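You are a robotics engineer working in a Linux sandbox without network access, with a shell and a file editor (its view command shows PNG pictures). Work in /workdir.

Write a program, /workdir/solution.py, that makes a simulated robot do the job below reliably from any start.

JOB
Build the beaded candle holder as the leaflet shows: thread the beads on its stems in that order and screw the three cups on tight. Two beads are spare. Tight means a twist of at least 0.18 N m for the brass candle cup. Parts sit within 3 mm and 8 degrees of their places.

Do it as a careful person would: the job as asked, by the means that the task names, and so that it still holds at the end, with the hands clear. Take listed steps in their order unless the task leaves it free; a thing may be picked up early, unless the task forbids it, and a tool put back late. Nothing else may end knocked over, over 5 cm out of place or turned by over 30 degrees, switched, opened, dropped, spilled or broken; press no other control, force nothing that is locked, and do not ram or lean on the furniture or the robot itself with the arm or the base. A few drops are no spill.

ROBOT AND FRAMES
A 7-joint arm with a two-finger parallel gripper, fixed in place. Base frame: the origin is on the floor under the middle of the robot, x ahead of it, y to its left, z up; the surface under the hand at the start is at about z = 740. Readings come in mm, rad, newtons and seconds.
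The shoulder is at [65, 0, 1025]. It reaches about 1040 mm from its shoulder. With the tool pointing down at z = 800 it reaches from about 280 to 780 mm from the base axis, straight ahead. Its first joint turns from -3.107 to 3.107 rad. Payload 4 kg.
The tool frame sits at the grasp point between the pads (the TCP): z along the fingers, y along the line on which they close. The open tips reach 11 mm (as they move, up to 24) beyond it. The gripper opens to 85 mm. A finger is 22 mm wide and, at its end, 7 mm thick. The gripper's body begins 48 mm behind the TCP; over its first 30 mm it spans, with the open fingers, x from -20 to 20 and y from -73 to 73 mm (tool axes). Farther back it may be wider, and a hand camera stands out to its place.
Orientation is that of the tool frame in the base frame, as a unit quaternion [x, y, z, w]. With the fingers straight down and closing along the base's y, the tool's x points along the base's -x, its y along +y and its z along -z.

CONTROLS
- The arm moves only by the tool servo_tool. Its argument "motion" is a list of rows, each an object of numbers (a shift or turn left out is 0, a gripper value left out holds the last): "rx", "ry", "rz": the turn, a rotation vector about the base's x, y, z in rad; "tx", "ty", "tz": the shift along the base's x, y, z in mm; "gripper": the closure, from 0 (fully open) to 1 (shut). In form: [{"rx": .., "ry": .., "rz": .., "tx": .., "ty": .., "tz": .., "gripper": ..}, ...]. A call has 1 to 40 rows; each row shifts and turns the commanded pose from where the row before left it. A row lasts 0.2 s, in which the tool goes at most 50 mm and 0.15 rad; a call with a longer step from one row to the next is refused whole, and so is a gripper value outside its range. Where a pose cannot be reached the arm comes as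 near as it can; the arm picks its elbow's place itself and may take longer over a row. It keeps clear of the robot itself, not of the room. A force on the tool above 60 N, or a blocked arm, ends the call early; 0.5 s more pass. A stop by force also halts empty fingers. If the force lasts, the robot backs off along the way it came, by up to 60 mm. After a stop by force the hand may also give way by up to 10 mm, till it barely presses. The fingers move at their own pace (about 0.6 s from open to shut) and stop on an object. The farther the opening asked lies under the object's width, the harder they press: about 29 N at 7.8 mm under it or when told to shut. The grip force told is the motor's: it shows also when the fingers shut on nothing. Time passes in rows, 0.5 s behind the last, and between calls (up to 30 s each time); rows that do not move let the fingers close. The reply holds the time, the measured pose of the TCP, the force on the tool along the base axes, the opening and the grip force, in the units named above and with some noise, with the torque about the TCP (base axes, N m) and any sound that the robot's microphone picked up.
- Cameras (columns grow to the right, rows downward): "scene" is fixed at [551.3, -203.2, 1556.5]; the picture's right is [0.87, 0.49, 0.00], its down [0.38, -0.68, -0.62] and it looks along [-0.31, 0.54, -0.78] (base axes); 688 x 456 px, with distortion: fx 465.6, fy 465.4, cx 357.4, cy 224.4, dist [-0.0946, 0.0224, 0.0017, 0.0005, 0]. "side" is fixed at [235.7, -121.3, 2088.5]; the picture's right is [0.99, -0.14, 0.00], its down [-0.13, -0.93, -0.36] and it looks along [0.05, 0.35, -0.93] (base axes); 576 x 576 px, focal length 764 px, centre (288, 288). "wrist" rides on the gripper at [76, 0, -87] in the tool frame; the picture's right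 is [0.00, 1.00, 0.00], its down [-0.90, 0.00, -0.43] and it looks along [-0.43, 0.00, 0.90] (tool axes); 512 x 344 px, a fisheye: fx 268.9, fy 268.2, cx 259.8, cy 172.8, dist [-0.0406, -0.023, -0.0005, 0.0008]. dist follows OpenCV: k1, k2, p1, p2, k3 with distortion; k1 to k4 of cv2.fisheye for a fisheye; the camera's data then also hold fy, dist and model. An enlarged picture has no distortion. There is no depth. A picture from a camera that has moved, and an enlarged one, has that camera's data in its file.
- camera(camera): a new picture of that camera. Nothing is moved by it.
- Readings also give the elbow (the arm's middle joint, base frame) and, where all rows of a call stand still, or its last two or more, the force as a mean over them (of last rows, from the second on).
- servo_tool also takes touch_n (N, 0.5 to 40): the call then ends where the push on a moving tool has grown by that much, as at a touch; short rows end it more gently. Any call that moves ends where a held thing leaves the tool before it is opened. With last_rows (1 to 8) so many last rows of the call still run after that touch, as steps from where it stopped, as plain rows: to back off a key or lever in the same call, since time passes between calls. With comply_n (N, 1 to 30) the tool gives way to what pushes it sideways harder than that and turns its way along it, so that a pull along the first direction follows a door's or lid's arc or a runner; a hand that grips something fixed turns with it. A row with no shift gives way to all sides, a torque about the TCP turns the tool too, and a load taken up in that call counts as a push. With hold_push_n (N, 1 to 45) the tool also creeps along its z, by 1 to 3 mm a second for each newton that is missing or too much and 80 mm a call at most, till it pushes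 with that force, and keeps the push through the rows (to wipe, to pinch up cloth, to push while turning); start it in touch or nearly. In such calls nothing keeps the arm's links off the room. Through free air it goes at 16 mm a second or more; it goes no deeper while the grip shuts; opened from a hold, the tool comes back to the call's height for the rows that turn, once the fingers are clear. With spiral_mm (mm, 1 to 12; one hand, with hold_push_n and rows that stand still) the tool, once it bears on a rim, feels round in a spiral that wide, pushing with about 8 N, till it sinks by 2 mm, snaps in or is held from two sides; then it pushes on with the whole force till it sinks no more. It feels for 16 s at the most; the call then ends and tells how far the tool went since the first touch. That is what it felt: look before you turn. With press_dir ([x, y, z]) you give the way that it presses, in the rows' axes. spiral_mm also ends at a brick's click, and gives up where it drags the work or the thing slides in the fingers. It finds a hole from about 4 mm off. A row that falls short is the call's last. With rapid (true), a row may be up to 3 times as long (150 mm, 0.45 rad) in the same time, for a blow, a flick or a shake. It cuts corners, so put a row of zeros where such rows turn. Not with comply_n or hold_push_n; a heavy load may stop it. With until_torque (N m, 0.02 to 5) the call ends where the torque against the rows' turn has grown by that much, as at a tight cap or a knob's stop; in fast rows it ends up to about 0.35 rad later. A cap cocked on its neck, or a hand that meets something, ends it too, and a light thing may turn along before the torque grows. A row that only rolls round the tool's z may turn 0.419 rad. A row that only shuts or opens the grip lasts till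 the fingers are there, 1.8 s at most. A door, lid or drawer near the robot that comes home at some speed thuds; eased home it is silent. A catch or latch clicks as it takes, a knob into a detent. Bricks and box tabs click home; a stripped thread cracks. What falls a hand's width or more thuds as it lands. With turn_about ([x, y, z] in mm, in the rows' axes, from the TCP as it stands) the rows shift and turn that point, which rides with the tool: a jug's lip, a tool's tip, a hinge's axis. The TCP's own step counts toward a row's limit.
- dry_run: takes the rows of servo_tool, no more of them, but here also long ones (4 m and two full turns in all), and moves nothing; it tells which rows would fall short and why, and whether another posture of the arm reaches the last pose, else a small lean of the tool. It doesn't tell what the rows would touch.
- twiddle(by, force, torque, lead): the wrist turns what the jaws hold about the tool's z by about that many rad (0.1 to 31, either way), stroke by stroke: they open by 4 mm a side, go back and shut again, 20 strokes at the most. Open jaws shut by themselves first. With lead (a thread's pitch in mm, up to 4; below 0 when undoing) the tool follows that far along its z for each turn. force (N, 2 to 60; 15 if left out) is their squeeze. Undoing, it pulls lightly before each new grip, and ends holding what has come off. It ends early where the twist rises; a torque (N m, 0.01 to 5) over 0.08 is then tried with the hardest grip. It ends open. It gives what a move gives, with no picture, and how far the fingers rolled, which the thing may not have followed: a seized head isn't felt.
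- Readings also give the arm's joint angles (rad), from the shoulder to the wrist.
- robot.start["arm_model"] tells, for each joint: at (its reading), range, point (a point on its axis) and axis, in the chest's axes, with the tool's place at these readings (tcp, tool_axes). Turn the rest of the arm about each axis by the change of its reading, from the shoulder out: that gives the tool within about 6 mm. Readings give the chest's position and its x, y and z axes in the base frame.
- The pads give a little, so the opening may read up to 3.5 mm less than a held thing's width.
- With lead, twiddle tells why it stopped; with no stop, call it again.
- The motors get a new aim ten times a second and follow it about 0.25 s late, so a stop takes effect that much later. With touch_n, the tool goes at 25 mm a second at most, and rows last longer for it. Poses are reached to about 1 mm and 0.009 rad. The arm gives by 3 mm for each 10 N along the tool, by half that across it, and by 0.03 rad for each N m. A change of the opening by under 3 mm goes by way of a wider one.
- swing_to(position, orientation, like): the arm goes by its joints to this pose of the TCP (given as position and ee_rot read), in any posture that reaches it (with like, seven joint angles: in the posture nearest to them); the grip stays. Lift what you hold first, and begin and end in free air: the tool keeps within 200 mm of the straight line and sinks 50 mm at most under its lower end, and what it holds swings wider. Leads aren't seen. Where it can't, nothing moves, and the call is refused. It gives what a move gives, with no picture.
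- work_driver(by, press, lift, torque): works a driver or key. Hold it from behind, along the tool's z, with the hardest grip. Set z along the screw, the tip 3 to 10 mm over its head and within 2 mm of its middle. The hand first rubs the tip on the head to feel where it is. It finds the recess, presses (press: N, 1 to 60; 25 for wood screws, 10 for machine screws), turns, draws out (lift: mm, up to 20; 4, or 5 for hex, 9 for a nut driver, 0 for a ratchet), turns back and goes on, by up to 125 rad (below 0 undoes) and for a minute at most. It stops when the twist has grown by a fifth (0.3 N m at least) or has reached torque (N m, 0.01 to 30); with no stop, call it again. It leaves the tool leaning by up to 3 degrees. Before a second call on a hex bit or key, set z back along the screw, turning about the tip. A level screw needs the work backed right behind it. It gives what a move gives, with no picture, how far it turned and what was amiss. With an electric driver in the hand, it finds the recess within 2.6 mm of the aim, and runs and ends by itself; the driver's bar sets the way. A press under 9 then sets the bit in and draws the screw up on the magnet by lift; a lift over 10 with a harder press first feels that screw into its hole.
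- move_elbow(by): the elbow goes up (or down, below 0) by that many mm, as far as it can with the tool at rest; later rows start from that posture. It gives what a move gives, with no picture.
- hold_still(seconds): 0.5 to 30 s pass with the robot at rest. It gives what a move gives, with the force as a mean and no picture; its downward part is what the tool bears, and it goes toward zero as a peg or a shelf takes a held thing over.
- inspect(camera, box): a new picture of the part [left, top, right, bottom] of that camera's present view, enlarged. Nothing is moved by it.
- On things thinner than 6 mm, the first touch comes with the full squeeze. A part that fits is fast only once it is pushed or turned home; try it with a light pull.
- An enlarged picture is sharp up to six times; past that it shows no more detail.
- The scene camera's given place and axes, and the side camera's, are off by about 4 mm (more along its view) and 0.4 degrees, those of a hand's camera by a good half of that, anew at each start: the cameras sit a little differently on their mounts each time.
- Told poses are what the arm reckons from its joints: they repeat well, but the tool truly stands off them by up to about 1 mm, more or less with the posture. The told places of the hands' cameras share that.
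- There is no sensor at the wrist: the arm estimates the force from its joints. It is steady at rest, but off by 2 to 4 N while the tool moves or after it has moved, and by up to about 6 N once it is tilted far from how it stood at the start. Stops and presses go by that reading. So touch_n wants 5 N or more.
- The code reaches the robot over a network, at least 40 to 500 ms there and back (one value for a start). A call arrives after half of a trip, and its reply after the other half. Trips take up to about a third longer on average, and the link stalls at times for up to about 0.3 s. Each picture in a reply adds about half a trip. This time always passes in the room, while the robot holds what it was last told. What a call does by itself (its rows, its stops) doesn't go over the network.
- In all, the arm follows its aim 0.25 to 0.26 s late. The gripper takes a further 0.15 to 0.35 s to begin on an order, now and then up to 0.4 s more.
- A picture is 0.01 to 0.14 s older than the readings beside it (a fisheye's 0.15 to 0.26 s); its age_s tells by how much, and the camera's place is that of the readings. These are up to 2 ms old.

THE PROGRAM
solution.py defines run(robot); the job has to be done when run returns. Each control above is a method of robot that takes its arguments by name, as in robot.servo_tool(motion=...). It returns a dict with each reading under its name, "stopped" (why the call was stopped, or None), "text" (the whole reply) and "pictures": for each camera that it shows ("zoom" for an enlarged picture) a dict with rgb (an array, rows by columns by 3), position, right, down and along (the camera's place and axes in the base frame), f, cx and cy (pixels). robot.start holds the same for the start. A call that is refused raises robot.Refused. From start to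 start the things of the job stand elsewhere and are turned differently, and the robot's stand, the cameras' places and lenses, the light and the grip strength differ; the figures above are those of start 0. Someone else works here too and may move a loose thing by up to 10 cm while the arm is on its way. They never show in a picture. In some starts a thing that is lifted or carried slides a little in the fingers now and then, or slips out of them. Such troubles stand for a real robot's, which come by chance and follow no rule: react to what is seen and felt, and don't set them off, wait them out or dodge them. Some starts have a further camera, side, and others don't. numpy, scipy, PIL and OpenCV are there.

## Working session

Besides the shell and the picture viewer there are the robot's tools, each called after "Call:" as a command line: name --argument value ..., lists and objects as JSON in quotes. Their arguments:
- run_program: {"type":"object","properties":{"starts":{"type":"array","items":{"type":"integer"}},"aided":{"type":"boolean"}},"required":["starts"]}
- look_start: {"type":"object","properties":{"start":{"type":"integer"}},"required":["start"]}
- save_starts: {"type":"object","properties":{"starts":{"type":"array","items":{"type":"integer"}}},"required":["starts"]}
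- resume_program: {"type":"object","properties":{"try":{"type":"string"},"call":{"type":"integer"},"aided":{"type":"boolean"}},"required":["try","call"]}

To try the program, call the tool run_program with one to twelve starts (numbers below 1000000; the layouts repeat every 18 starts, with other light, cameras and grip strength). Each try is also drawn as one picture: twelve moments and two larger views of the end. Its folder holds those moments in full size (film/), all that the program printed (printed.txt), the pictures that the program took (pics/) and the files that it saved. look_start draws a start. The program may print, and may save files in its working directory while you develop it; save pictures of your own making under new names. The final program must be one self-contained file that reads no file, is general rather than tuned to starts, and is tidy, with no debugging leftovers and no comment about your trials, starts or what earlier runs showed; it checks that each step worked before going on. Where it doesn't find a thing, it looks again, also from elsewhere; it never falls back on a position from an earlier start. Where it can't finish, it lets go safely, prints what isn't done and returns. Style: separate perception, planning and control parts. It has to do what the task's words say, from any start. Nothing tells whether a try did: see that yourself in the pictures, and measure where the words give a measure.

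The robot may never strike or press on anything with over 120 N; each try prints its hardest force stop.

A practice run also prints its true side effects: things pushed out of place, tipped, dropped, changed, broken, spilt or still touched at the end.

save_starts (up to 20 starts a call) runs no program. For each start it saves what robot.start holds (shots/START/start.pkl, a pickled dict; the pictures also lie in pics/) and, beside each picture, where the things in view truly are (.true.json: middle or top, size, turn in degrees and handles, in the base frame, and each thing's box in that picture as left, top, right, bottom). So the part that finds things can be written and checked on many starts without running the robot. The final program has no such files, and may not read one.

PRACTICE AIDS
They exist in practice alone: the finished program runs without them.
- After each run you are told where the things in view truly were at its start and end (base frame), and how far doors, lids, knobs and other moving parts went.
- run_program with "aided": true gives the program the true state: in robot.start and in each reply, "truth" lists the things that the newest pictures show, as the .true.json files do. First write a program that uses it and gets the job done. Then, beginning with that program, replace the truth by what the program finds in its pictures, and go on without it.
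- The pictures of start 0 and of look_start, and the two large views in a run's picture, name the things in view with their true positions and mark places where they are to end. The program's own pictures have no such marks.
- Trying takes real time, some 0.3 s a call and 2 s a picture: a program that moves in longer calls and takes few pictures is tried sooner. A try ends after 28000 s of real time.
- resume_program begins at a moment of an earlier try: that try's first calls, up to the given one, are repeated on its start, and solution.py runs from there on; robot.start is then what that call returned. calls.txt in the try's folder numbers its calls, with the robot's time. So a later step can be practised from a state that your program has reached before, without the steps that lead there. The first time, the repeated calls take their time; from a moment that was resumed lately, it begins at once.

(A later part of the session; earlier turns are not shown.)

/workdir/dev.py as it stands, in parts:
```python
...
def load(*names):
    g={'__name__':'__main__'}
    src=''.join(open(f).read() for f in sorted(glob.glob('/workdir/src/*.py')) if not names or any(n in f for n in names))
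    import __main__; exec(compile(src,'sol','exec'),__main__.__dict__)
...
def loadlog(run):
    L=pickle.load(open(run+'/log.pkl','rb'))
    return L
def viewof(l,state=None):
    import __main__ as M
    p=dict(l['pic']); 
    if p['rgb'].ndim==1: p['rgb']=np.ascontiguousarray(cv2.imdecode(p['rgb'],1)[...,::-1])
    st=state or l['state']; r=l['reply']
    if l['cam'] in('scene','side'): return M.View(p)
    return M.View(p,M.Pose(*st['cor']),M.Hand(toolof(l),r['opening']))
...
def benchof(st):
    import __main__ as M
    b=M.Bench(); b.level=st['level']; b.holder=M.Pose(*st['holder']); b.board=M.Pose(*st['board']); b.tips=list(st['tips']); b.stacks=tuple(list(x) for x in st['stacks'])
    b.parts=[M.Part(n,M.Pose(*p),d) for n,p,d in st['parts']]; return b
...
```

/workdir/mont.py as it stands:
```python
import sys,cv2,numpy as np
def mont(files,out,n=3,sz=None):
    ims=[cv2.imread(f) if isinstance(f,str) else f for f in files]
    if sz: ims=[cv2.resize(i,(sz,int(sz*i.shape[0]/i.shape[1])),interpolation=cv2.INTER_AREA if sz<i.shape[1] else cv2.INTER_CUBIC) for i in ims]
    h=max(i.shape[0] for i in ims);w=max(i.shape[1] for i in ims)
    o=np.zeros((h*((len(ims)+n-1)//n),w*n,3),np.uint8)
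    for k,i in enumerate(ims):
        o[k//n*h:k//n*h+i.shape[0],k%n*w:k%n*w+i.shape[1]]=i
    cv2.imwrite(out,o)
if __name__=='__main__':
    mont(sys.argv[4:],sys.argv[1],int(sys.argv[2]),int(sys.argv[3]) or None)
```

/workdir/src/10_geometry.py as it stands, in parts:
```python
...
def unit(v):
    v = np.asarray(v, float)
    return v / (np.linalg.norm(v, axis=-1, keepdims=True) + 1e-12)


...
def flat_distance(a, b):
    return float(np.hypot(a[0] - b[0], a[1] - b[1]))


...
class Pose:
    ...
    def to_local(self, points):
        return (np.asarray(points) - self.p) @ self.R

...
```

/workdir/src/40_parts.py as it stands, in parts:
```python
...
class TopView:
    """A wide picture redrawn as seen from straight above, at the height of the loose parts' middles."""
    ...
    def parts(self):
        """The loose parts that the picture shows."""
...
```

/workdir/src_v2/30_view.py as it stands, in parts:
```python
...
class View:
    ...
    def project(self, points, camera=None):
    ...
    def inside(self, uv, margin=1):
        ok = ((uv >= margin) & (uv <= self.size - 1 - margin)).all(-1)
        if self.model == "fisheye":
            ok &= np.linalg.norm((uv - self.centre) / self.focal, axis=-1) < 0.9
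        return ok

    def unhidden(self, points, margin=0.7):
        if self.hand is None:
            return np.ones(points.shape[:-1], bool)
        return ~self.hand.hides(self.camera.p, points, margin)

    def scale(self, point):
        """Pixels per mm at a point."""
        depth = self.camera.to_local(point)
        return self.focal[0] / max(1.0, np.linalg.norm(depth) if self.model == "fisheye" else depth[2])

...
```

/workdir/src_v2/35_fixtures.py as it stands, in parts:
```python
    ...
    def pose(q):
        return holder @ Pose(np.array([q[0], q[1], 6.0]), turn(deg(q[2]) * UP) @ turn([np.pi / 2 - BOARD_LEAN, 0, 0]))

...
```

Call:
run_program --starts '[18,19,20,21,22,23,24,25]'

```text
start 18: the program ran to its end; ended at 512 s after 284 calls; force stops 0; side effects: none; picture: runs/048_start18/film.png
truly, at the start (base frame, mm): orange bicone bead middle [281.0, 344.0, 751.0], turned 22.0 degrees; white disc bead middle [232.0, 678.0, 750.0], turned 116.0 degrees; blue round bead middle [125.0, 379.0, 751.0], turned 150.0 degrees; teal wheel bead middle [-65.0, 660.0, 748.0], turned -27.0 degrees; red barrel bead middle [287.0, 253.0, 754.0], turned -98.0 degrees; black drum bead middle [54.0, 724.0, 755.0], turned 71.0 degrees; white disc bead middle [623.0, 233.0, 745.0], turned 174.0 degrees; red barrel bead middle [138.0, 439.0, 754.0], turned 135.0 degrees; teal wheel bead middle [576.0, 138.0, 748.0], turned 131.0 degrees; orange bicone bead middle [198.0, 396.0, 751.0], turned 176.0 degrees; blue round bead middle [179.0, 700.0, 756.0], turned -155.0 degrees; orange bicone bead middle [468.0, 473.0, 751.0], turned -136.0 degrees; white disc bead middle [386.0, 144.0, 745.0], turned -176.0 degrees; blue round bead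 middle [448.0, 254.0, 756.0], turned -29.0 degrees; teal wheel bead middle [470.0, 105.0, 748.0], turned -137.0 degrees; red barrel bead middle [246.0, 453.0, 754.0], turned -145.0 degrees
truly, at the end (base frame, mm): orange bicone bead middle [237.0, 569.0, 781.0], turned 15.0 degrees; white disc bead middle [357.0, 449.0, 798.0], turned 54.0 degrees; blue round bead middle [125.0, 379.0, 751.0], turned 150.0 degrees; teal wheel bead middle [-65.0, 660.0, 748.0], turned -27.0 degrees; red barrel bead middle [287.0, 253.0, 754.0], turned -98.0 degrees; black drum bead middle [297.0, 509.0, 780.0], turned 33.0 degrees; white disc bead middle [263.0, 545.0, 771.0], turned -159.0 degrees; red barrel bead middle [138.0, 439.0, 754.0], turned 135.0 degrees; teal wheel bead middle [576.0, 138.0, 748.0], turned 131.0 degrees; orange bicone bead middle [357.0, 449.0, 781.0], turned 145.0 degrees; blue round bead middle [179.0, 700.0, 756.0], turned -155.0 degrees; orange bicone bead middle [468.0, 473.0, 751.0], turned -136.0 degrees; white disc bead middle [237.0, 569.0, 798.0], turned -165.0 degrees; blue round bead middle [448.0, 254.0, 756.0], turned -29.0 degrees; teal wheel bead middle [470.0, 105.0, 748.0], turned -137.0 degrees; red barrel bead middle [246.0, 453.0, 754.0], turned -145.0 degrees

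start 19: the program ran to its end; ended at 816 s after 482 calls; force stops 0; side effects: none; picture: runs/048_start19/film.png
truly, at the start (base frame, mm): orange bicone bead middle [581.0, 437.0, 751.0], turned 37.0 degrees; white disc bead middle [278.0, 640.0, 745.0], turned 53.0 degrees; blue round bead middle [140.0, 601.0, 756.0], turned 101.0 degrees; teal wheel bead middle [311.0, 598.0, 748.0], turned 147.0 degrees; red barrel bead middle [688.0, 273.0, 754.0], turned -98.0 degrees; black drum bead middle [-20.0, 700.0, 750.0], turned 137.0 degrees; white disc bead middle [414.0, 509.0, 745.0], turned -37.0 degrees; red barrel bead middle [94.0, 459.0, 754.0], turned -171.0 degrees; teal wheel bead middle [364.0, 263.0, 748.0], turned 164.0 degrees; orange bicone bead middle [320.0, 305.0, 751.0], turned 132.0 degrees; blue round bead middle [37.0, 483.0, 751.0], turned 165.0 degrees; orange bicone bead middle [560.0, 184.0, 756.0], turned 4.0 degrees; white disc bead middle [674.0, 360.0, 745.0], turned -108.0 degrees; blue round bead middle [204.0, 319.0, 751.0], turned 138.0 degrees; teal wheel bead middle [396.0, 129.0, 748.0], turned 64.0 degrees; red barrel bead middle [686.0, 144.0, 754.0], turned 87.0 degrees
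truly, at the end (base frame, mm): orange bicone bead middle [428.0, 378.0, 781.0], turned 28.0 degrees; white disc bead middle [368.0, 438.0, 795.0], turned 153.0 degrees; blue round bead middle [308.0, 498.0, 814.0], turned 76.0 degrees; teal wheel bead middle [357.0, 374.0, 753.0], turned -28.0 degrees; red barrel bead middle [688.0, 273.0, 754.0], turned -98.0 degrees; black drum bead middle [368.0, 439.0, 780.0], turned 103.0 degrees; white disc bead middle [428.0, 378.0, 798.0], turned -62.0 degrees; red barrel bead middle [94.0, 459.0, 754.0], turned -171.0 degrees; teal wheel bead middle [308.0, 498.0, 834.0], turned 166.0 degrees; orange bicone bead middle [320.0, 305.0, 751.0], turned 132.0 degrees; blue round bead middle [428.0, 378.0, 814.0], turned 98.0 degrees; orange bicone bead middle [307.0, 498.0, 781.0], turned 32.0 degrees; white disc bead middle [307.0, 499.0, 798.0], turned -96.0 degrees; blue round bead middle [204.0, 319.0, 751.0], turned 138.0 degrees; teal wheel bead middle [428.0, 378.0, 834.0], turned 95.0 degrees; red barrel bead middle [368.0, 439.0, 814.0], turned 124.0 degrees

start 20: the program ran to its end; ended at 1097 s after 693 calls; force stops 1, the hardest at 60 N; side effects: none; picture: runs/048_start20/film.png
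truly, at the start (base frame, mm): orange bicone bead middle [676.0, 90.0, 751.0], turned -148.0 degrees; white disc bead middle [459.0, 177.0, 745.0], turned 18.0 degrees; blue round bead middle [649.0, 421.0, 751.0], turned -137.0 degrees; teal wheel bead middle [449.0, 640.0, 748.0], turned 12.0 degrees; red barrel bead middle [592.0, -41.0, 759.0], turned 10.0 degrees; black drum bead middle [481.0, 504.0, 755.0], turned -168.0 degrees; white disc bead middle [707.0, -167.0, 745.0], turned -128.0 degrees; red barrel bead middle [492.0, 552.0, 759.0], turned 61.0 degrees; teal wheel bead middle [379.0, 57.0, 748.0], turned -93.0 degrees; orange bicone bead middle [431.0, 486.0, 756.0], turned 122.0 degrees; blue round bead middle [378.0, 316.0, 751.0], turned 114.0 degrees; orange bicone bead middle [608.0, 24.0, 756.0], turned 134.0 degrees; white disc bead middle [510.0, 28.0, 749.0], turned -160.0 degrees; blue round bead middle [439.0, 115.0, 751.0], turned 120.0 degrees; teal wheel bead middle [483.0, -233.0, 748.0], turned -26.0 degrees; red barrel bead middle [456.0, 274.0, 754.0], turned 157.0 degrees
truly, at the end (base frame, mm): orange bicone bead middle [570.0, 285.0, 781.0], turned -168.0 degrees; white disc bead middle [570.0, 115.0, 798.0], turned -18.0 degrees; blue round bead middle [649.0, 421.0, 751.0], turned -137.0 degrees; teal wheel bead middle [449.0, 640.0, 748.0], turned 12.0 degrees; red barrel bead middle [592.0, -41.0, 759.0], turned 10.0 degrees; black drum bead middle [570.0, 200.0, 780.0], turned 146.0 degrees; white disc bead middle [516.0, 198.0, 745.0], turned 33.0 degrees; red barrel bead middle [493.0, 552.0, 759.0], turned 61.0 degrees; teal wheel bead middle [379.0, 57.0, 748.0], turned -93.0 degrees; orange bicone bead middle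 [570.0, 115.0, 781.0], turned 49.0 degrees; blue round bead middle [378.0, 316.0, 751.0], turned 114.0 degrees; orange bicone bead middle [608.0, 24.0, 756.0], turned 134.0 degrees; white disc bead middle [570.0, 285.0, 798.0], turned -74.0 degrees; blue round bead middle [439.0, 115.0, 751.0], turned 120.0 degrees; teal wheel bead middle [483.0, -233.0, 748.0], turned -26.0 degrees; red barrel bead middle [456.0, 274.0, 754.0], turned 157.0 degrees

start 21: the program ran to its end; ended at 357 s after 242 calls; force stops 0; side effects: none; picture: runs/048_start21/film.png
truly, at the start (base frame, mm): orange bicone bead middle [480.0, 211.0, 751.0], turned 18.0 degrees; white disc bead middle [682.0, 388.0, 745.0], turned -64.0 degrees; blue round bead middle [378.0, 663.0, 751.0], turned 83.0 degrees; teal wheel bead middle [425.0, 436.0, 748.0], turned 171.0 degrees; red barrel bead middle [656.0, 266.0, 754.0], turned -45.0 degrees; black drum bead middle [361.0, 375.0, 750.0], turned 69.0 degrees; white disc bead middle [368.0, 101.0, 745.0], turned -43.0 degrees; red barrel bead middle [494.0, 499.0, 754.0], turned 121.0 degrees; teal wheel bead middle [747.0, -16.0, 748.0], turned 135.0 degrees; orange bicone bead middle [388.0, 268.0, 751.0], turned -3.0 degrees; blue round bead middle [662.0, 689.0, 751.0], turned 26.0 degrees; orange bicone bead middle [648.0, 213.0, 751.0], turned -74.0 degrees; white disc bead middle [523.0, -22.0, 750.0], turned 76.0 degrees; blue round bead middle [661.0, 68.0, 751.0], turned 132.0 degrees; teal wheel bead middle [524.0, 155.0, 753.0], turned -24.0 degrees; red barrel bead middle [477.0, 99.0, 759.0], turned -76.0 degrees
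truly, at the end (base frame, mm): orange bicone bead middle [570.0, 265.0, 781.0], turned -57.0 degrees; white disc bead middle [570.0, 435.0, 798.0], turned -97.0 degrees; blue round bead middle [378.0, 663.0, 751.0], turned 83.0 degrees; teal wheel bead middle [425.0, 436.0, 748.0], turned 171.0 degrees; red barrel bead middle [656.0, 266.0, 754.0], turned -45.0 degrees; black drum bead middle [570.0, 350.0, 780.0], turned 27.0 degrees; white disc bead middle [570.0, 265.0, 798.0], turned -55.0 degrees; red barrel bead middle [494.0, 499.0, 754.0], turned 121.0 degrees; teal wheel bead middle [747.0, -16.0, 748.0], turned 135.0 degrees; orange bicone bead middle [570.0, 435.0, 781.0], turned -52.0 degrees; blue round bead middle [662.0, 689.0, 751.0], turned 26.0 degrees; orange bicone bead middle [648.0, 213.0, 751.0], turned -74.0 degrees; white disc bead middle [573.0, 472.0, 781.0], turned -13.0 degrees; blue round bead middle [661.0, 68.0, 751.0], turned 132.0 degrees; teal wheel bead middle [524.0, 155.0, 753.0], turned -24.0 degrees; red barrel bead middle [477.0, 99.0, 759.0], turned -76.0 degrees

start 22: the program ran to its end; ended at 648 s after 440 calls; force stops 0; side effects: candle barrel2 on the floor; picture: runs/048_start22/film.png
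truly, at the start (base frame, mm): orange bicone bead middle [502.0, 585.0, 751.0], turned 84.0 degrees; white disc bead middle [177.0, 796.0, 750.0], turned -116.0 degrees; blue round bead middle [57.0, 696.0, 751.0], turned -7.0 degrees; teal wheel bead middle [227.0, 654.0, 751.0], turned -32.0 degrees; red barrel bead middle [378.0, 344.0, 754.0], turned 104.0 degrees; black drum bead middle [104.0, 663.0, 750.0], turned -45.0 degrees; white disc bead middle [418.0, 390.0, 745.0], turned -17.0 degrees; red barrel bead middle [173.0, 711.0, 759.0], turned 122.0 degrees; teal wheel bead middle [761.0, 228.0, 748.0], turned -171.0 degrees; orange bicone bead middle [565.0, 501.0, 751.0], turned 150.0 degrees; blue round bead middle [454.0, 613.0, 751.0], turned 154.0 degrees; orange bicone bead middle [631.0, 449.0, 751.0], turned 52.0 degrees; white disc bead middle [649.0, 381.0, 745.0], turned -47.0 degrees; blue round bead middle [564.0, 225.0, 756.0], turned -104.0 degrees; teal wheel bead middle [719.0, 146.0, 748.0], turned -56.0 degrees; red barrel bead middle [769.0, 306.0, 754.0], turned 142.0 degrees
truly, at the end (base frame, mm): orange bicone bead middle [502.0, 585.0, 751.0], turned 84.0 degrees; white disc bead middle [439.0, 509.0, 795.0], turned -144.0 degrees; blue round bead middle [378.0, 569.0, 814.0], turned -58.0 degrees; teal wheel bead middle [378.0, 569.0, 834.0], turned -135.0 degrees; red barrel bead middle [438.0, 509.0, 814.0], turned 97.0 degrees; black drum bead middle [439.0, 509.0, 780.0], turned -90.0 degrees; white disc bead middle [498.0, 449.0, 798.0], turned 36.0 degrees; red barrel bead middle [379.0, 570.0, 856.0], turned 94.0 degrees; teal wheel bead middle [438.0, 510.0, 836.0], turned -144.0 degrees; orange bicone bead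 middle [379.0, 570.0, 781.0], turned 135.0 degrees; blue round bead middle [499.0, 449.0, 814.0], turned 169.0 degrees; orange bicone bead middle [498.0, 449.0, 781.0], turned 59.0 degrees; white disc bead middle [379.0, 570.0, 798.0], turned -45.0 degrees; blue round bead middle [515.0, 421.0, 777.0], turned -87.0 degrees; teal wheel bead middle [498.0, 449.0, 834.0], turned -27.0 degrees; red barrel bead middle [565.0, -199.0, 15.0], turned -121.0 degrees

start 23: the program ran to its end; ended at 1212 s after 783 calls; force stops 0; side effects: none; picture: runs/048_start23/film.png
truly, at the start (base frame, mm): orange bicone bead middle [622.0, 393.0, 751.0], turned 11.0 degrees; white disc bead middle [187.0, 756.0, 745.0], turned -29.0 degrees; blue round bead middle [291.0, 372.0, 751.0], turned -147.0 degrees; teal wheel bead middle [175.0, 565.0, 753.0], turned -159.0 degrees; red barrel bead middle [372.0, 144.0, 754.0], turned 155.0 degrees; black drum bead middle [50.0, 454.0, 750.0], turned -151.0 degrees; white disc bead middle [511.0, 247.0, 750.0], turned -55.0 degrees; red barrel bead middle [23.0, 531.0, 751.0], turned 124.0 degrees; teal wheel bead middle [726.0, 300.0, 748.0], turned -104.0 degrees; orange bicone bead middle [-4.0, 644.0, 751.0], turned -4.0 degrees; blue round bead middle [105.0, 629.0, 756.0], turned 81.0 degrees; orange bicone bead middle [666.0, 103.0, 751.0], turned 12.0 degrees; white disc bead middle [489.0, 69.0, 748.0], turned -59.0 degrees; blue round bead middle [517.0, 399.0, 751.0], turned -49.0 degrees; teal wheel bead middle [630.0, 291.0, 748.0], turned 55.0 degrees; red barrel bead middle [327.0, 181.0, 754.0], turned 174.0 degrees
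truly, at the end (base frame, mm): orange bicone bead middle [622.0, 393.0, 751.0], turned 11.0 degrees; white disc bead middle [428.0, 379.0, 798.0], turned -54.0 degrees; blue round bead middle [291.0, 372.0, 751.0], turned -147.0 degrees; teal wheel bead middle [175.0, 565.0, 753.0], turned -159.0 degrees; red barrel bead middle [372.0, 144.0, 754.0], turned 155.0 degrees; black drum bead middle [368.0, 439.0, 780.0], turned 131.0 degrees; white disc bead middle [312.0, 521.0, 781.0], turned -7.0 degrees; red barrel bead middle [23.0, 531.0, 751.0], turned 124.0 degrees; teal wheel bead middle [726.0, 300.0, 748.0], turned -104.0 degrees; orange bicone bead middle [428.0, 378.0, 781.0], turned -58.0 degrees; blue round bead middle [105.0, 629.0, 756.0], turned 81.0 degrees; orange bicone bead middle [308.0, 498.0, 781.0], turned 38.0 degrees; white disc bead middle [308.0, 499.0, 798.0], turned -33.0 degrees; blue round bead middle [517.0, 399.0, 751.0], turned -49.0 degrees; teal wheel bead middle [630.0, 291.0, 748.0], turned 55.0 degrees; red barrel bead middle [327.0, 181.0, 754.0], turned 174.0 degrees

start 24: the program ran to its end; ended at 1738 s after 914 calls; force stops 0; side effects: none; picture: runs/048_start24/film.png
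truly, at the start (base frame, mm): orange bicone bead middle [671.0, 149.0, 751.0], turned -18.0 degrees; white disc bead middle [471.0, 222.0, 745.0], turned -120.0 degrees; blue round bead middle [479.0, 149.0, 751.0], turned 79.0 degrees; teal wheel bead middle [380.0, 282.0, 748.0], turned 16.0 degrees; red barrel bead middle [365.0, 58.0, 754.0], turned 56.0 degrees; black drum bead middle [476.0, 617.0, 750.0], turned 148.0 degrees; white disc bead middle [416.0, -128.0, 749.0], turned -15.0 degrees; red barrel bead middle [415.0, 603.0, 754.0], turned 46.0 degrees; teal wheel bead middle [472.0, -107.0, 753.0], turned 79.0 degrees; orange bicone bead middle [584.0, 426.0, 756.0], turned -109.0 degrees; blue round bead middle [675.0, 599.0, 751.0], turned -102.0 degrees; orange bicone bead middle [371.0, -230.0, 751.0], turned 55.0 degrees; white disc bead middle [652.0, 42.0, 745.0], turned -35.0 degrees; blue round bead middle [425.0, 40.0, 751.0], turned 40.0 degrees; teal wheel bead middle [719.0, -143.0, 748.0], turned 101.0 degrees; red barrel bead middle [548.0, -273.0, 754.0], turned -91.0 degrees
truly, at the end (base frame, mm): orange bicone bead middle [570.0, 150.0, 855.0], turned 81.0 degrees; white disc bead middle [570.0, 150.0, 795.0], turned -88.0 degrees; blue round bead middle [570.0, 150.0, 878.0], turned 150.0 degrees; teal wheel bead middle [570.0, 65.0, 834.0], turned 31.0 degrees; red barrel bead middle [570.0, 235.0, 856.0], turned 38.0 degrees; black drum bead middle [570.0, 150.0, 780.0], turned 84.0 degrees; white disc bead middle [570.0, 236.0, 798.0], turned -60.0 degrees; red barrel bead middle [570.0, 65.0, 856.0], turned 112.0 degrees; teal wheel bead middle [570.0, 235.0, 834.0], turned 94.0 degrees; orange bicone bead middle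 [570.0, 236.0, 781.0], turned -150.0 degrees; blue round bead middle [570.0, 65.0, 814.0], turned -104.0 degrees; orange bicone bead middle [570.0, 65.0, 781.0], turned 74.0 degrees; white disc bead middle [570.0, 65.0, 798.0], turned -36.0 degrees; blue round bead middle [570.0, 235.0, 814.0], turned 32.0 degrees; teal wheel bead middle [570.0, 150.0, 836.0], turned -79.0 degrees; red barrel bead middle [570.0, 150.0, 814.0], turned -43.0 degrees

start 25: the program ran to its end; ended at 945 s after 573 calls; force stops 0; side effects: none; picture: runs/048_start25/film.png
truly, at the start (base frame, mm): orange bicone bead middle [554.0, 500.0, 751.0], turned 56.0 degrees; white disc bead middle [448.0, 634.0, 745.0], turned -120.0 degrees; blue round bead middle [48.0, 649.0, 751.0], turned -43.0 degrees; teal wheel bead middle [11.0, 777.0, 748.0], turned 100.0 degrees; red barrel bead middle [388.0, 414.0, 754.0], turned 10.0 degrees; black drum bead middle [88.0, 574.0, 750.0], turned -114.0 degrees; white disc bead middle [530.0, 138.0, 745.0], turned 49.0 degrees; red barrel bead middle [78.0, 722.0, 759.0], turned -131.0 degrees; teal wheel bead middle [348.0, 347.0, 748.0], turned -36.0 degrees; orange bicone bead middle [104.0, 779.0, 756.0], turned 4.0 degrees; blue round bead middle [254.0, 577.0, 751.0], turned 172.0 degrees; orange bicone bead middle [786.0, 326.0, 751.0], turned 61.0 degrees; white disc bead middle [478.0, 374.0, 750.0], turned -133.0 degrees; blue round bead middle [693.0, 402.0, 751.0], turned -7.0 degrees; teal wheel bead middle [603.0, 202.0, 751.0], turned 125.0 degrees; red barrel bead middle [318.0, 386.0, 754.0], turned 147.0 degrees
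truly, at the end (base frame, mm): orange bicone bead middle [343.0, 605.0, 781.0], turned 54.0 degrees; white disc bead middle [403.0, 544.0, 795.0], turned -136.0 degrees; blue round bead middle [343.0, 605.0, 814.0], turned -85.0 degrees; teal wheel bead middle [403.0, 544.0, 836.0], turned 84.0 degrees; red barrel bead middle [463.0, 484.0, 856.0], turned -56.0 degrees; black drum bead middle [403.0, 545.0, 780.0], turned -161.0 degrees; white disc bead middle [343.0, 605.0, 798.0], turned 79.0 degrees; red barrel bead middle [403.0, 544.0, 814.0], turned -175.0 degrees; teal wheel bead middle [463.0, 484.0, 834.0], turned -98.0 degrees; orange bicone bead middle [463.0, 484.0, 781.0], turned -17.0 degrees; blue round bead middle [464.0, 485.0, 814.0], turned 166.0 degrees; orange bicone bead middle [393.0, 520.0, 779.0], turned 96.0 degrees; white disc bead middle [464.0, 484.0, 798.0], turned 170.0 degrees; blue round bead middle [693.0, 402.0, 751.0], turned -7.0 degrees; teal wheel bead middle [343.0, 605.0, 834.0], turned -172.0 degrees; red barrel bead middle [343.0, 605.0, 856.0], turned 130.0 degrees
```

```bash
cd /workdir; cat > drops.py <<'E'
import sys,re
for r in sys.argv[1:]:
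    L=[l.rstrip() for l in open(r+'/log.txt')]; print('=====',r); on=False; out=[]
    for l in L:
        if l.startswith('== DROP'): on=True
        elif l.startswith('=='): on=False
        if not on and not l.startswith(('CANNOT','Trace')) and 'TROUBLE' not in l: continue
        if l.startswith(('sight','   agree','   elbow','   stack','   tip','   inserted','LEFT','   held','   untwist')) or 'thud' in l or 'changed by as much' in l or 'dropped' in l: continue
        out.append('survey' if l.startswith('survey') else re.sub(r'\s+',' ',l)[:125])
    s=''
    for o in out: s+=(' / ' if o=='survey' or not o.startswith(('== ',' loose')) else '\n')+o
    print(s)
E
python3 drops.py runs/048_start{18,19,21,22}
```

```text
===== runs/048_start18

== DROP white [-73.59 -21.26 199.90] t 202.8 call 112 / stems [ -0.07 0.07 146.67] -0.08 [1, 0, 2] /  settled white 0 None t 256.6
 loose white [386.65 143.63 746.73] tilt 0 sup 0.79 hole 0.76 share 1.00 height 1.7 floor 740 /  grasp cost 0.6 tilt 0 swivel 6 /  grip 29.9 24.8 [-0.25 -0.10 -0.82] /  settled white 0 2.6580636121958716 t 292.7
== DROP white [-17.07 -0.31 223.00] t 342.6 call 189 / stems [ 0.06 -0.13 146.67] 0.16 [1, 0, 2] /  settled white 1 None t 395.5 / survey / survey / survey /  TROUBLE no white part is in sight and within reach / CANNOT GO ON no white part is in sight and within reach
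===== runs/048_start19

== DROP white [-72.24 -38.38 194.70] t 189.2 call 111 / stems [ -0.01 0.00 146.67] 0.15 [1, 0, 2] /  settled white 0 None t 240.7
 loose white [675.35 360.15 747.27] tilt 0 sup 0.75 hole 0.66 share 1.00 height 2.2 floor 740 /  grasp cost 0.5 tilt 3 swivel -0 /  grip 30.0 37.9 [ 0.02 0.32 -0.49] /  settled white 0 2.0561500753803115 t 274.5
== DROP white [ 67.20 -13.06 199.10] t 294.2 call 170 / stems [ -0.09 -0.00 146.67] -0.17 [1, 0, 2] /  settled white 2 None t 344.4 / survey
 loose white [291.05 462.86 772.82] tilt 0 sup 0.77 hole 0.67 share 1.00 height 1.8 floor 766
 loose white [291.56 462.87 773.52] tilt 0 sup 0.80 hole 0.72 share 1.00 height 2.5 floor 766 /  grasp cost 8.3 tilt 6 swivel -18 /  grip 30.0 37.6 [ 0.65 -0.49 -1.11] /  settled white 2 1.9103157893903333 t 419.4
== DROP teal [ 6.90 -30.45 228.30] t 654.0 call 383 / stems [ -0.10 0.02 146.67] -0.06 [1, 0, 2] /  settled teal 1 None t 703.0 / survey / survey / survey /  TROUBLE no teal part is in sight and within reach / CANNOT GO ON no teal part is in sight and within reach
===== runs/048_start21

== DROP white [-106.32 3.89 204.90] t 168.5 call 111 / stems [ -0.05 -0.00 146.67] 0.10 [1, 0, 2] /  settled white 0 None t 210.8
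 loose white [682.16 388.13 746.33] tilt 0 sup 0.82 hole 0.79 share 1.00 height 1.3 floor 740 /  grasp cost 1.1 tilt 6 swivel -2 /  grip 30.0 41.0 [ 0.81 -0.14 -0.31] /  settled white 0 2.824396353706917 t 238.3 /  TROUBLE no white part is in sight and within reach / CANNOT GO ON no white part is in sight and within reach
===== runs/048_start22
 /  TROUBLE the white part is no longer where it was
== DROP blue [116.54 -7.63 198.40] t 290.0 call 191 / stems [ 0.03 -0.15 146.67] 0.01 [1, 0, 2] /  settled blue 2 None t 332.7
 loose blue [453.60 613.49 753.73] tilt 1 sup 0.78 hole 0.74 share 1.00 height 2.1 floor 740
 loose blue [453.51 612.85 752.85] tilt 0 sup 0.81 hole 0.76 share 1.00 height 1.3 floor 740 /  grasp cost 1.9 tilt 6 swivel -27 /  grip 26.3 25.2 [0.24 0.21 0.05] /  settled blue 2 2.1898488947550923 t 363.9
== DROP red [ 92.99 -0.46 198.20] t 517.0 call 344 / stems [ -0.19 0.00 146.67] 0.21 [1, 0, 2] /  settled red 2 None t 558.8 / survey / survey / survey /  TROUBLE no red part is in sight and within reach / CANNOT GO ON no red part is in sight and within reach
```

```bash
cd /workdir && python3 drops.py runs/048_start{20,23,24,25} | cut -c1-330 | head -120
```

```text
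===== runs/048_start20

== DROP white [-79.67 7.36 197.00] t 172.1 call 111 / stems [ 0.14 0.00 146.67] 0.04 [1, 0, 2] /  settled white 0 None t 220.6
 loose white [510.04 27.12 750.79] tilt 20 sup 0.83 hole 0.82 share 1.00 height 1.5 floor 740
 loose white [509.54 26.57 750.93] tilt 21 sup 0.81 hole 0.85 share 1.00 height 1.6 floor 740 /  grasp cost 3.5 tilt 9 swivel -80 /  grip 29.7 28.5 [-0.13 0.18 0.14] /  settled white 0 2.1289632390704982 t 260.1
== DROP white [ 92.48 -32.15 196.60] t 275.2 call 176 / stems [ -0.10 0.04 146.67] -0.00 [1, 0, 2] /  settled white 2 None t 318.9 / survey
 loose white [539.31 105.97 772.59] tilt 0 sup 0.81 hole 0.77 share 1.00 height 1.6 floor 766 /  grasp cost 9.2 tilt 10 swivel 18 /  grip 29.7 27.4 [-0.13 0.06 0.10] /  settled white 2 1.936683943081365 t 379.1 /  TROUBLE the white part is not clearly seen /  TROUBLE the white part is no longer where it was /  TROUBLE the white 
== DROP white [ 12.93 -44.13 216.90] t 576.0 call 370 / stems [ 0.01 0.19 146.67] 0.01 [1, 0, 2] /  settled white 1 None t 620.9
 loose white [511.31 181.04 746.50] tilt 1 sup 0.78 hole 0.66 share 1.00 height 1.3 floor 740 /  grasp cost 8.1 tilt 36 swivel -22 /  grip 0.0 17.8 [-0.74 0.03 3.33] /  TROUBLE the fingers missed the white part
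 loose white [513.84 188.61 746.69] tilt 1 sup 0.79 hole 0.68 share 1.00 height 1.5 floor 740 /  grasp cost 13.1 tilt 36 swivel -23 /  [418 servo_tool t=657.1] stopped in row 1: the force on the tool passed its limit at 60 N (the readings are from after the s /  grip 0.0 21.2 [-0.74 -0.98 3.63] /  TROUBLE the fingers missed the 
 loose white [514.02 196.68 746.56] tilt 1 sup 0.81 hole 0.78 share 1.00 height 1.4 floor 740 /  grasp cost 12.4 tilt 36 swivel -24 /  grip 0.0 17.7 [-0.35 0.25 3.43] /  TROUBLE the fingers missed the white part / survey
 loose white [513.77 195.82 746.95] tilt 1 sup 0.80 hole 0.73 share 1.00 height 1.8 floor 740 /  grasp cost 14.0 tilt 36 swivel -24 /  grip 0.0 18.2 [0.02 0.35 3.33] /  TROUBLE the fingers missed the white part / survey
 loose white [514.46 195.72 746.90] tilt 1 sup 0.81 hole 0.75 share 1.00 height 1.7 floor 740 /  grasp cost 14.0 tilt 36 swivel -24 /  grip 0.0 18.5 [-0.23 1.45 3.23] /  TROUBLE the fingers missed the white part / survey
 loose white [514.69 196.68 746.58] tilt 1 sup 0.80 hole 0.74 share 1.00 height 1.4 floor 740 /  grasp cost 13.3 tilt 36 swivel -24 /  grip 0.0 17.7 [0.36 1.00 3.43] /  TROUBLE the fingers missed the white part / survey / survey
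 loose white [ 308.74 -148.68 751.40] tilt 90 sup 0.26 hole 0.00 share 1.00 height -3.5 floor 740 /  TROUBLE the white part is not clearly seen /  TROUBLE the white part is no longer where it was / survey / survey
 loose white [ 305.46 -149.69 755.88] tilt 65 sup 0.39 hole 0.00 share 1.00 height 1.0 floor 740 /  TROUBLE the white part is not clearly seen
 loose white [311.31 52.96 747.00] tilt 0 sup 0.00 hole 0.00 share 0.00 height 2.0 floor 740 /  TROUBLE the white part is not clearly seen /  TROUBLE the white part is no longer where it was / survey / survey
 loose white [ 313.29 -150.07 756.83] tilt 91 sup 0.25 hole 0.00 share 1.00 height 1.9 floor 740 /  TROUBLE the white part is not clearly seen / CANNOT GO ON the white part does not go on its stem
===== runs/048_start23

== DROP white [-89.66 4.79 194.50] t 182.1 call 111 / stems [ 0.08 -0.06 146.67] -0.01 [1, 0, 2] /  settled white 0 None t 231.4
 loose white [490.13 68.40 749.19] tilt 12 sup 0.81 hole 0.79 share 1.00 height 1.5 floor 740 /  grasp cost 2.0 tilt 7 swivel 7 /  grip 29.4 37.7 [0.60 0.60 0.37] /  settled white 0 1.7704325862976589 t 264.1 /  TROUBLE the white part is not clearly seen /  TROUBLE the white part is no longer where it was /  TROUBLE the white pa
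===== runs/048_start24

== DROP blue [ 70.41 8.85 198.30] t 284.1 call 186 / stems [ 0.16 0.04 146.67] 0.05 [1, 0, 2] /  settled blue 2 None t 329.9
 loose blue [674.92 599.70 753.58] tilt 0 sup 0.89 hole 0.86 share 1.00 height 2.1 floor 740 /  grasp cost 3.1 tilt 28 swivel 1 /  grip 26.4 34.1 [0.66 0.33 1.14] /  settled blue 2 3.63452747666474 t 364.2
== DROP red [-15.31 -33.75 213.90] t 382.7 call 247 / stems [ -0.18 -0.14 146.67] 0.00 [1, 0, 2] /  settled red 1 None t 428.0
 loose red [ 549.66 -272.12 755.46] tilt 0 sup 0.85 hole 0.80 share 1.00 height 1.4 floor 740 /  grasp cost 0.2 tilt 0 swivel -1 /  grip 22.4 33.4 [ 0.30 0.07 -0.75] /  settled red 1 2.3866844968683734 t 457.1
== DROP teal [ 89.92 11.87 194.10] t 501.1 call 325 / stems [ 0.05 -0.00 146.67] -0.02 [1, 0, 2] /  settled teal 2 None t 544.5
 loose teal [381.00 282.36 749.67] tilt 1 sup 0.87 hole 0.84 share 1.00 height 1.5 floor 740 /  grasp cost 1.9 tilt 3 swivel -56 /  grip 29.6 33.6 [ 0.10 -0.29 -0.79] /  settled teal 2 1.2028296687796243 t 571.2
== DROP orange [-17.41 -0.82 220.70] t 696.9 call 459 / stems [ 0.02 0.15 146.67] -0.03 [1, 0, 2] /  settled orange 1 None t 742.6
 loose orange [513.72 218.77 753.55] tilt 90 sup 0.89 hole 0.00 share 1.00 height 0.4 floor 740 /  grasp cost 45.3 tilt 21 swivel -40 /  grip 23.1 34.7 [-0.23 0.60 0.70] /  put down [-0.83 0.59 1.15]
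 loose orange [406.18 397.35 754.13] tilt 90 sup 0.83 hole 0.00 share 1.00 height 1.0 floor 740 /  grasp cost 16.2 tilt 40 swivel 9 /  grip 27.2 33.7 [ 0.13 -1.30 -1.19] /  put down [-0.22 -0.62 -0.06]
 loose orange [407.43 398.55 752.67] tilt 0 sup 0.89 hole 0.00 share 1.00 height 1.2 floor 740 /  grasp cost 0.8 tilt 0 swivel -4 /  grip 26.8 33.7 [ 0.04 0.21 -0.63] /  settled orange 1 1.248265955412064 t 832.0
== DROP cup [-104.28 -29.38 217.10] t 872.0 call 571 / stems [ -0.54 0.09 150.00] 0.29 [1, 2] /  settled cup 0 None t 933.8
 loose cup [395.39 484.80 760.10] tilt 0 sup 0.80 hole 0.00 share 1.00 height 1.1 floor 740 /  grasp cost 0.1 tilt 0 swivel 5 /  grip 27.9 34.1 [-0.11 -0.17 -1.56] /  [622 twiddle t=990.7] None | None | [570.1, 236.2, 912.4] [-3.1, 2.4, 3.8] 42.0 7.854 /  settled cup 0 1.815731095695282 t 998.8 /  [631 twiddle t=1055.1] None | N
===== runs/048_start25

== DROP teal [ 33.00 -22.81 224.90] t 423.9 call 261 / stems [ 0.05 -0.05 146.67] -0.03 [1, 0, 2] /  settled teal 1 None t 469.6
 loose teal [432.21 482.72 775.67] tilt 1 sup 0.80 hole 0.72 share 1.00 height 1.5 floor 766 /  grasp cost 17.0 tilt 55 swivel -23 /  grip 30.0 34.4 [ 0.19 -0.27 -0.69] /  settled teal 1 3.6558021383421235 t 514.4
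== DROP red [ 69.84 -14.44 203.90] t 572.3 call 343 / stems [ -0.12 -0.02 146.67] 0.19 [1, 0, 2] /  settled red 2 None t 616.5
 loose red [340.16 511.46 751.07] tilt 85 sup 0.83 hole 0.87 share 1.00 height -0.3 floor 740
 loose red [339.22 511.05 751.31] tilt 85 sup 0.95 hole 0.00 share 1.00 height -0.1 floor 740 /  grasp cost 43.3 tilt 20 swivel -20 /  grip 22.2 35.4 [ 0.03 -0.04 -0.57] /  put down [-0.21 0.19 -0.99]
 loose red [249.95 574.71 750.48] tilt 85 sup 0.88 hole 0.48 share 1.00 height -0.9 floor 740
 loose red [250.28 574.56 751.62] tilt 85 sup 0.81 hole 0.72 share 1.00 height 0.2 floor 740 /  grasp cost 7.9 tilt 30 swivel -144 /  grip 22.2 35.1 [-0.54 -0.07 1.03] /  settled red 2 2.389081427649437 t 701.1
== DROP orange [ 17.99 -28.36 220.50] t 719.1 call 426 / stems [ -0.26 -0.11 146.67] -0.05 [1, 0, 2] /  settled orange 1 None t 765.1 / survey /  TROUBLE the orange part is no longer where it was / survey /  TROUBLE the orange part is no longer where it was / survey / survey / survey /  TROUBLE no orange part is in sight and wit
```

```bash
cd /workdir && cat > t51.py <<'E'
from dev import *; load()
from mont import mont
C={18:('white',[263,545,771]),19:('teal',[357,374,753]),21:('white',[573,472,781]),22:('blue',[515,421,777]),20:('white',[516,198,745]),23:('white',[312,521,781]),25:('orange',[393,520,779])}
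ims=[]
for s,(name,p) in C.items():
    run=f'runs/048_start{s}'; L=loadlog(run); p=np.array(p,float); seen=0; det=[]; best=[]
    for l in L[-75:]:
        if l['cam']!='wrist': continue
        v=viewof(l); b=benchof(l['state'])
        if not(v.inside(v.project(p),15) and v.unhidden(p[None])[0]): continue
        top=TopView(v,b); f=[q for q in top.parts() if flat_distance(q.pose.p,p)<22]; seen+=1
        det+=[(q.name,round(q.votes[q.name],2),round(flat_distance(q.pose.p,p))) for q in f]
        best.append((v.scale(p)*unit(v.camera.p-p)[2],l))
    print(s,name,b.holder.to_local(p),'views',seen,'detected',len(det),det[:8],'in list',[(q.name,q.pose.p) for q in b.parts if flat_distance(q.pose.p,p)<30])
    for _,l in sorted(best,key=lambda x:-x[0])[:4:3]:
        v=viewof(l); u=v.project(p); im=cv2.getRectSubPix(np.ascontiguousarray(v.rgb[...,::-1]),(120,120),tuple(map(float,u))); im=cv2.resize(im,(360,360),interpolation=cv2.INTER_CUBIC); cv2.putText(im,str(s),(4,20),0,.7,(255,0,255),2); ims.append(im)
mont(ims,'v/a.png',4)
E
python3 t51.py; grep -n "grip 0.0" -B3 runs/048_start20/log.txt | head -12 | cut -c1-420; tail -32 runs/048_start24/log.txt | grep -v "^sight\|^   stack" | cut -c1-150
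```

```text
18 white [-50.16   1.08  31.  ] views 11 detected 6 [('white', 0.2, 5), ('white', 0.69, 1), ('white', 0.68, 1), ('white', np.float64(0.47), 2), ('white', np.float64(0.42), 4), ('white', np.float64(0.39), 4)] in list [('white', array([266.33, 542.16, 771.  ]))]
19 teal [ 37.44 -53.56  13.  ] views 9 detected 6 [('teal', 0.35, 3), ('teal', 0.62, 4), ('teal', 0.61, 3), ('teal', np.float64(0.41), 7), ('teal', np.float64(0.54), 3), ('teal', np.float64(0.15), 5)] in list [('teal', array([358.16, 376.83, 749.5 ]))]
21 white [-122.11    3.25   41.  ] views 7 detected 0 [] in list []
22 blue [116.3   -8.21  37.  ] views 12 detected 6 [('blue', np.float64(0.48), 16), ('blue', np.float64(0.62), 1), ('blue', 0.67, 1), ('blue', 0.65, 0), ('blue', 0.7, 2), ('blue', np.float64(0.6), 3)] in list [('blue', array([514.65, 422.35, 777.5 ]))]
20 white [  1.22 -53.65   5.  ] views 18 detected 8 [('white', 0.67, 3), ('white', 0.67, 2), ('white', 0.68, 2), ('white', 0.67, 2), ('white', 0.68, 2), ('white', 0.67, 3), ('white', 0.66, 3), ('white', 0.67, 1)] in list [('white', array([516.29, 196.96, 746.5 ]))]
23 white [-99.03  17.97  41.  ] views 17 detected 0 [] in list []
25 orange [ 10.07 -24.53  39.  ] views 16 detected 0 [] in list []
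145-  settled white 1 None t 620.9
146-   loose white [511.31 181.04 746.50] tilt 1 sup 0.78 hole 0.66 share 1.00 height 1.3 floor 740
147-   grasp cost 8.1 tilt 36 swivel -22
148:   grip 0.0 17.8 [-0.74  0.03  3.33]
--
152-   loose white [513.84 188.61 746.69] tilt 1 sup 0.79 hole 0.68 share 1.00 height 1.5 floor 740
153-   grasp cost 13.1 tilt 36 swivel -23
154-   [418 servo_tool t=657.1] stopped in row 1: the force on the tool passed its limit at 60 N (the readings are from after the stop); the commanded pose is now the measured one | None | [504.8, 187.5, 775.9] [1.1, 0.4, 0.8] 0.0 
155:   grip 0.0 21.2 [-0.74 -0.98  3.63]
--
158-   elbow 31
159-   loose white [514.02 196.68 746.56] tilt 1 sup 0.81 hole 0.78 share 1.00 height 1.4 floor 740
   loose cup [657.18 -62.17 759.33] tilt 112 sup 0.70 hole 0.00 share 1.00 height -1.2 floor 740
   grasp cost 19.3 tilt 55 swivel 10
   grip 27.2 34.0 [ 0.31  0.79 -0.57]
   held [13.36  0.20 26.73] [-0.85  0.01 -0.53] moved 1.8 8deg sup 0.70 hole 0.00 share 0.89
   held [14.19 -0.27 26.45] [-0.85  0.01 -0.53] moved 1.0 0deg sup 0.68 hole 0.00 share 0.89
   [843 servo_tool t=1523.8] stopped in row 8: the force on the tool changed by as much as was asked; the commanded pose now lies on the row's line, a
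   put down [ 0.12 -0.02  1.11]
   loose cup [658.13 -42.26 759.97] tilt 0 sup 0.80 hole 0.00 share 1.00 height 0.9 floor 740
   loose cup [658.63 -42.42 760.38] tilt 0 sup 0.78 hole 0.00 share 1.00 height 1.3 floor 740
   grasp cost 0.1 tilt 0 swivel 4
   grip 27.6 34.2 [-0.89  0.53 -0.06]
   held [ 0.93  0.37 22.90] [ 0.01 -0.00 -1.00] moved 0.6 0deg sup 0.79 hole 0.00 share 0.76
   held [ 1.04  0.23 23.04] [ 0.01 -0.00 -1.00] moved 0.2 0deg sup 0.79 hole 0.00 share 0.77
   tip [-0.32 -0.02  0.00] sup 0.62 share 0.80 tilt 0 depth 10
   held [ 1.11  0.32 22.77] [ 0.01  0.00 -1.00] moved 0.3 0deg sup 0.83 hole 0.00 share 0.76
   inserted depth 6.7 of 10.0 [0.14 0.03] lean 0.3 [-3.3, 1.2, 6.8]
   [862 twiddle t=1585.0] None | None | [569.9, 150.7, 933.1] [-2.1, -0.8, 0.3] 42.4 7.854
  settled cup 1 2.4381046697892796 t 1591.2
   [870 twiddle t=1646.8] None | None | [570.0, 150.8, 918.3] [-0.6, 1.4, 2.7] 66.8 12.566
   [872 twiddle t=1683.2] the twist at the wrist rose to the torque asked for | None | [570.0, 150.9, 917.2] [-1.5, 1.1, 0.5] 66.4 5.428
   wrench 45.6 33.7 idle [-0.09 -0.10 -0.26 -0.15 -0.15 -0.11 -0.09 -0.18 -0.19 -0.11 -0.15 -0.14] twists [ 0.18  0.11 -0.04  0.16  0.33  0.40  0.26  
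   twist 0.38 turned 25.8
   elbow 83
stems [  0.09   0.25 146.67] 0.04 [1, 0, 2]
LEFT [] parts [('pink', array([603.69, 487.97, 749.50])), ('green', array([479.37, 361.67, 753.00]))]
```

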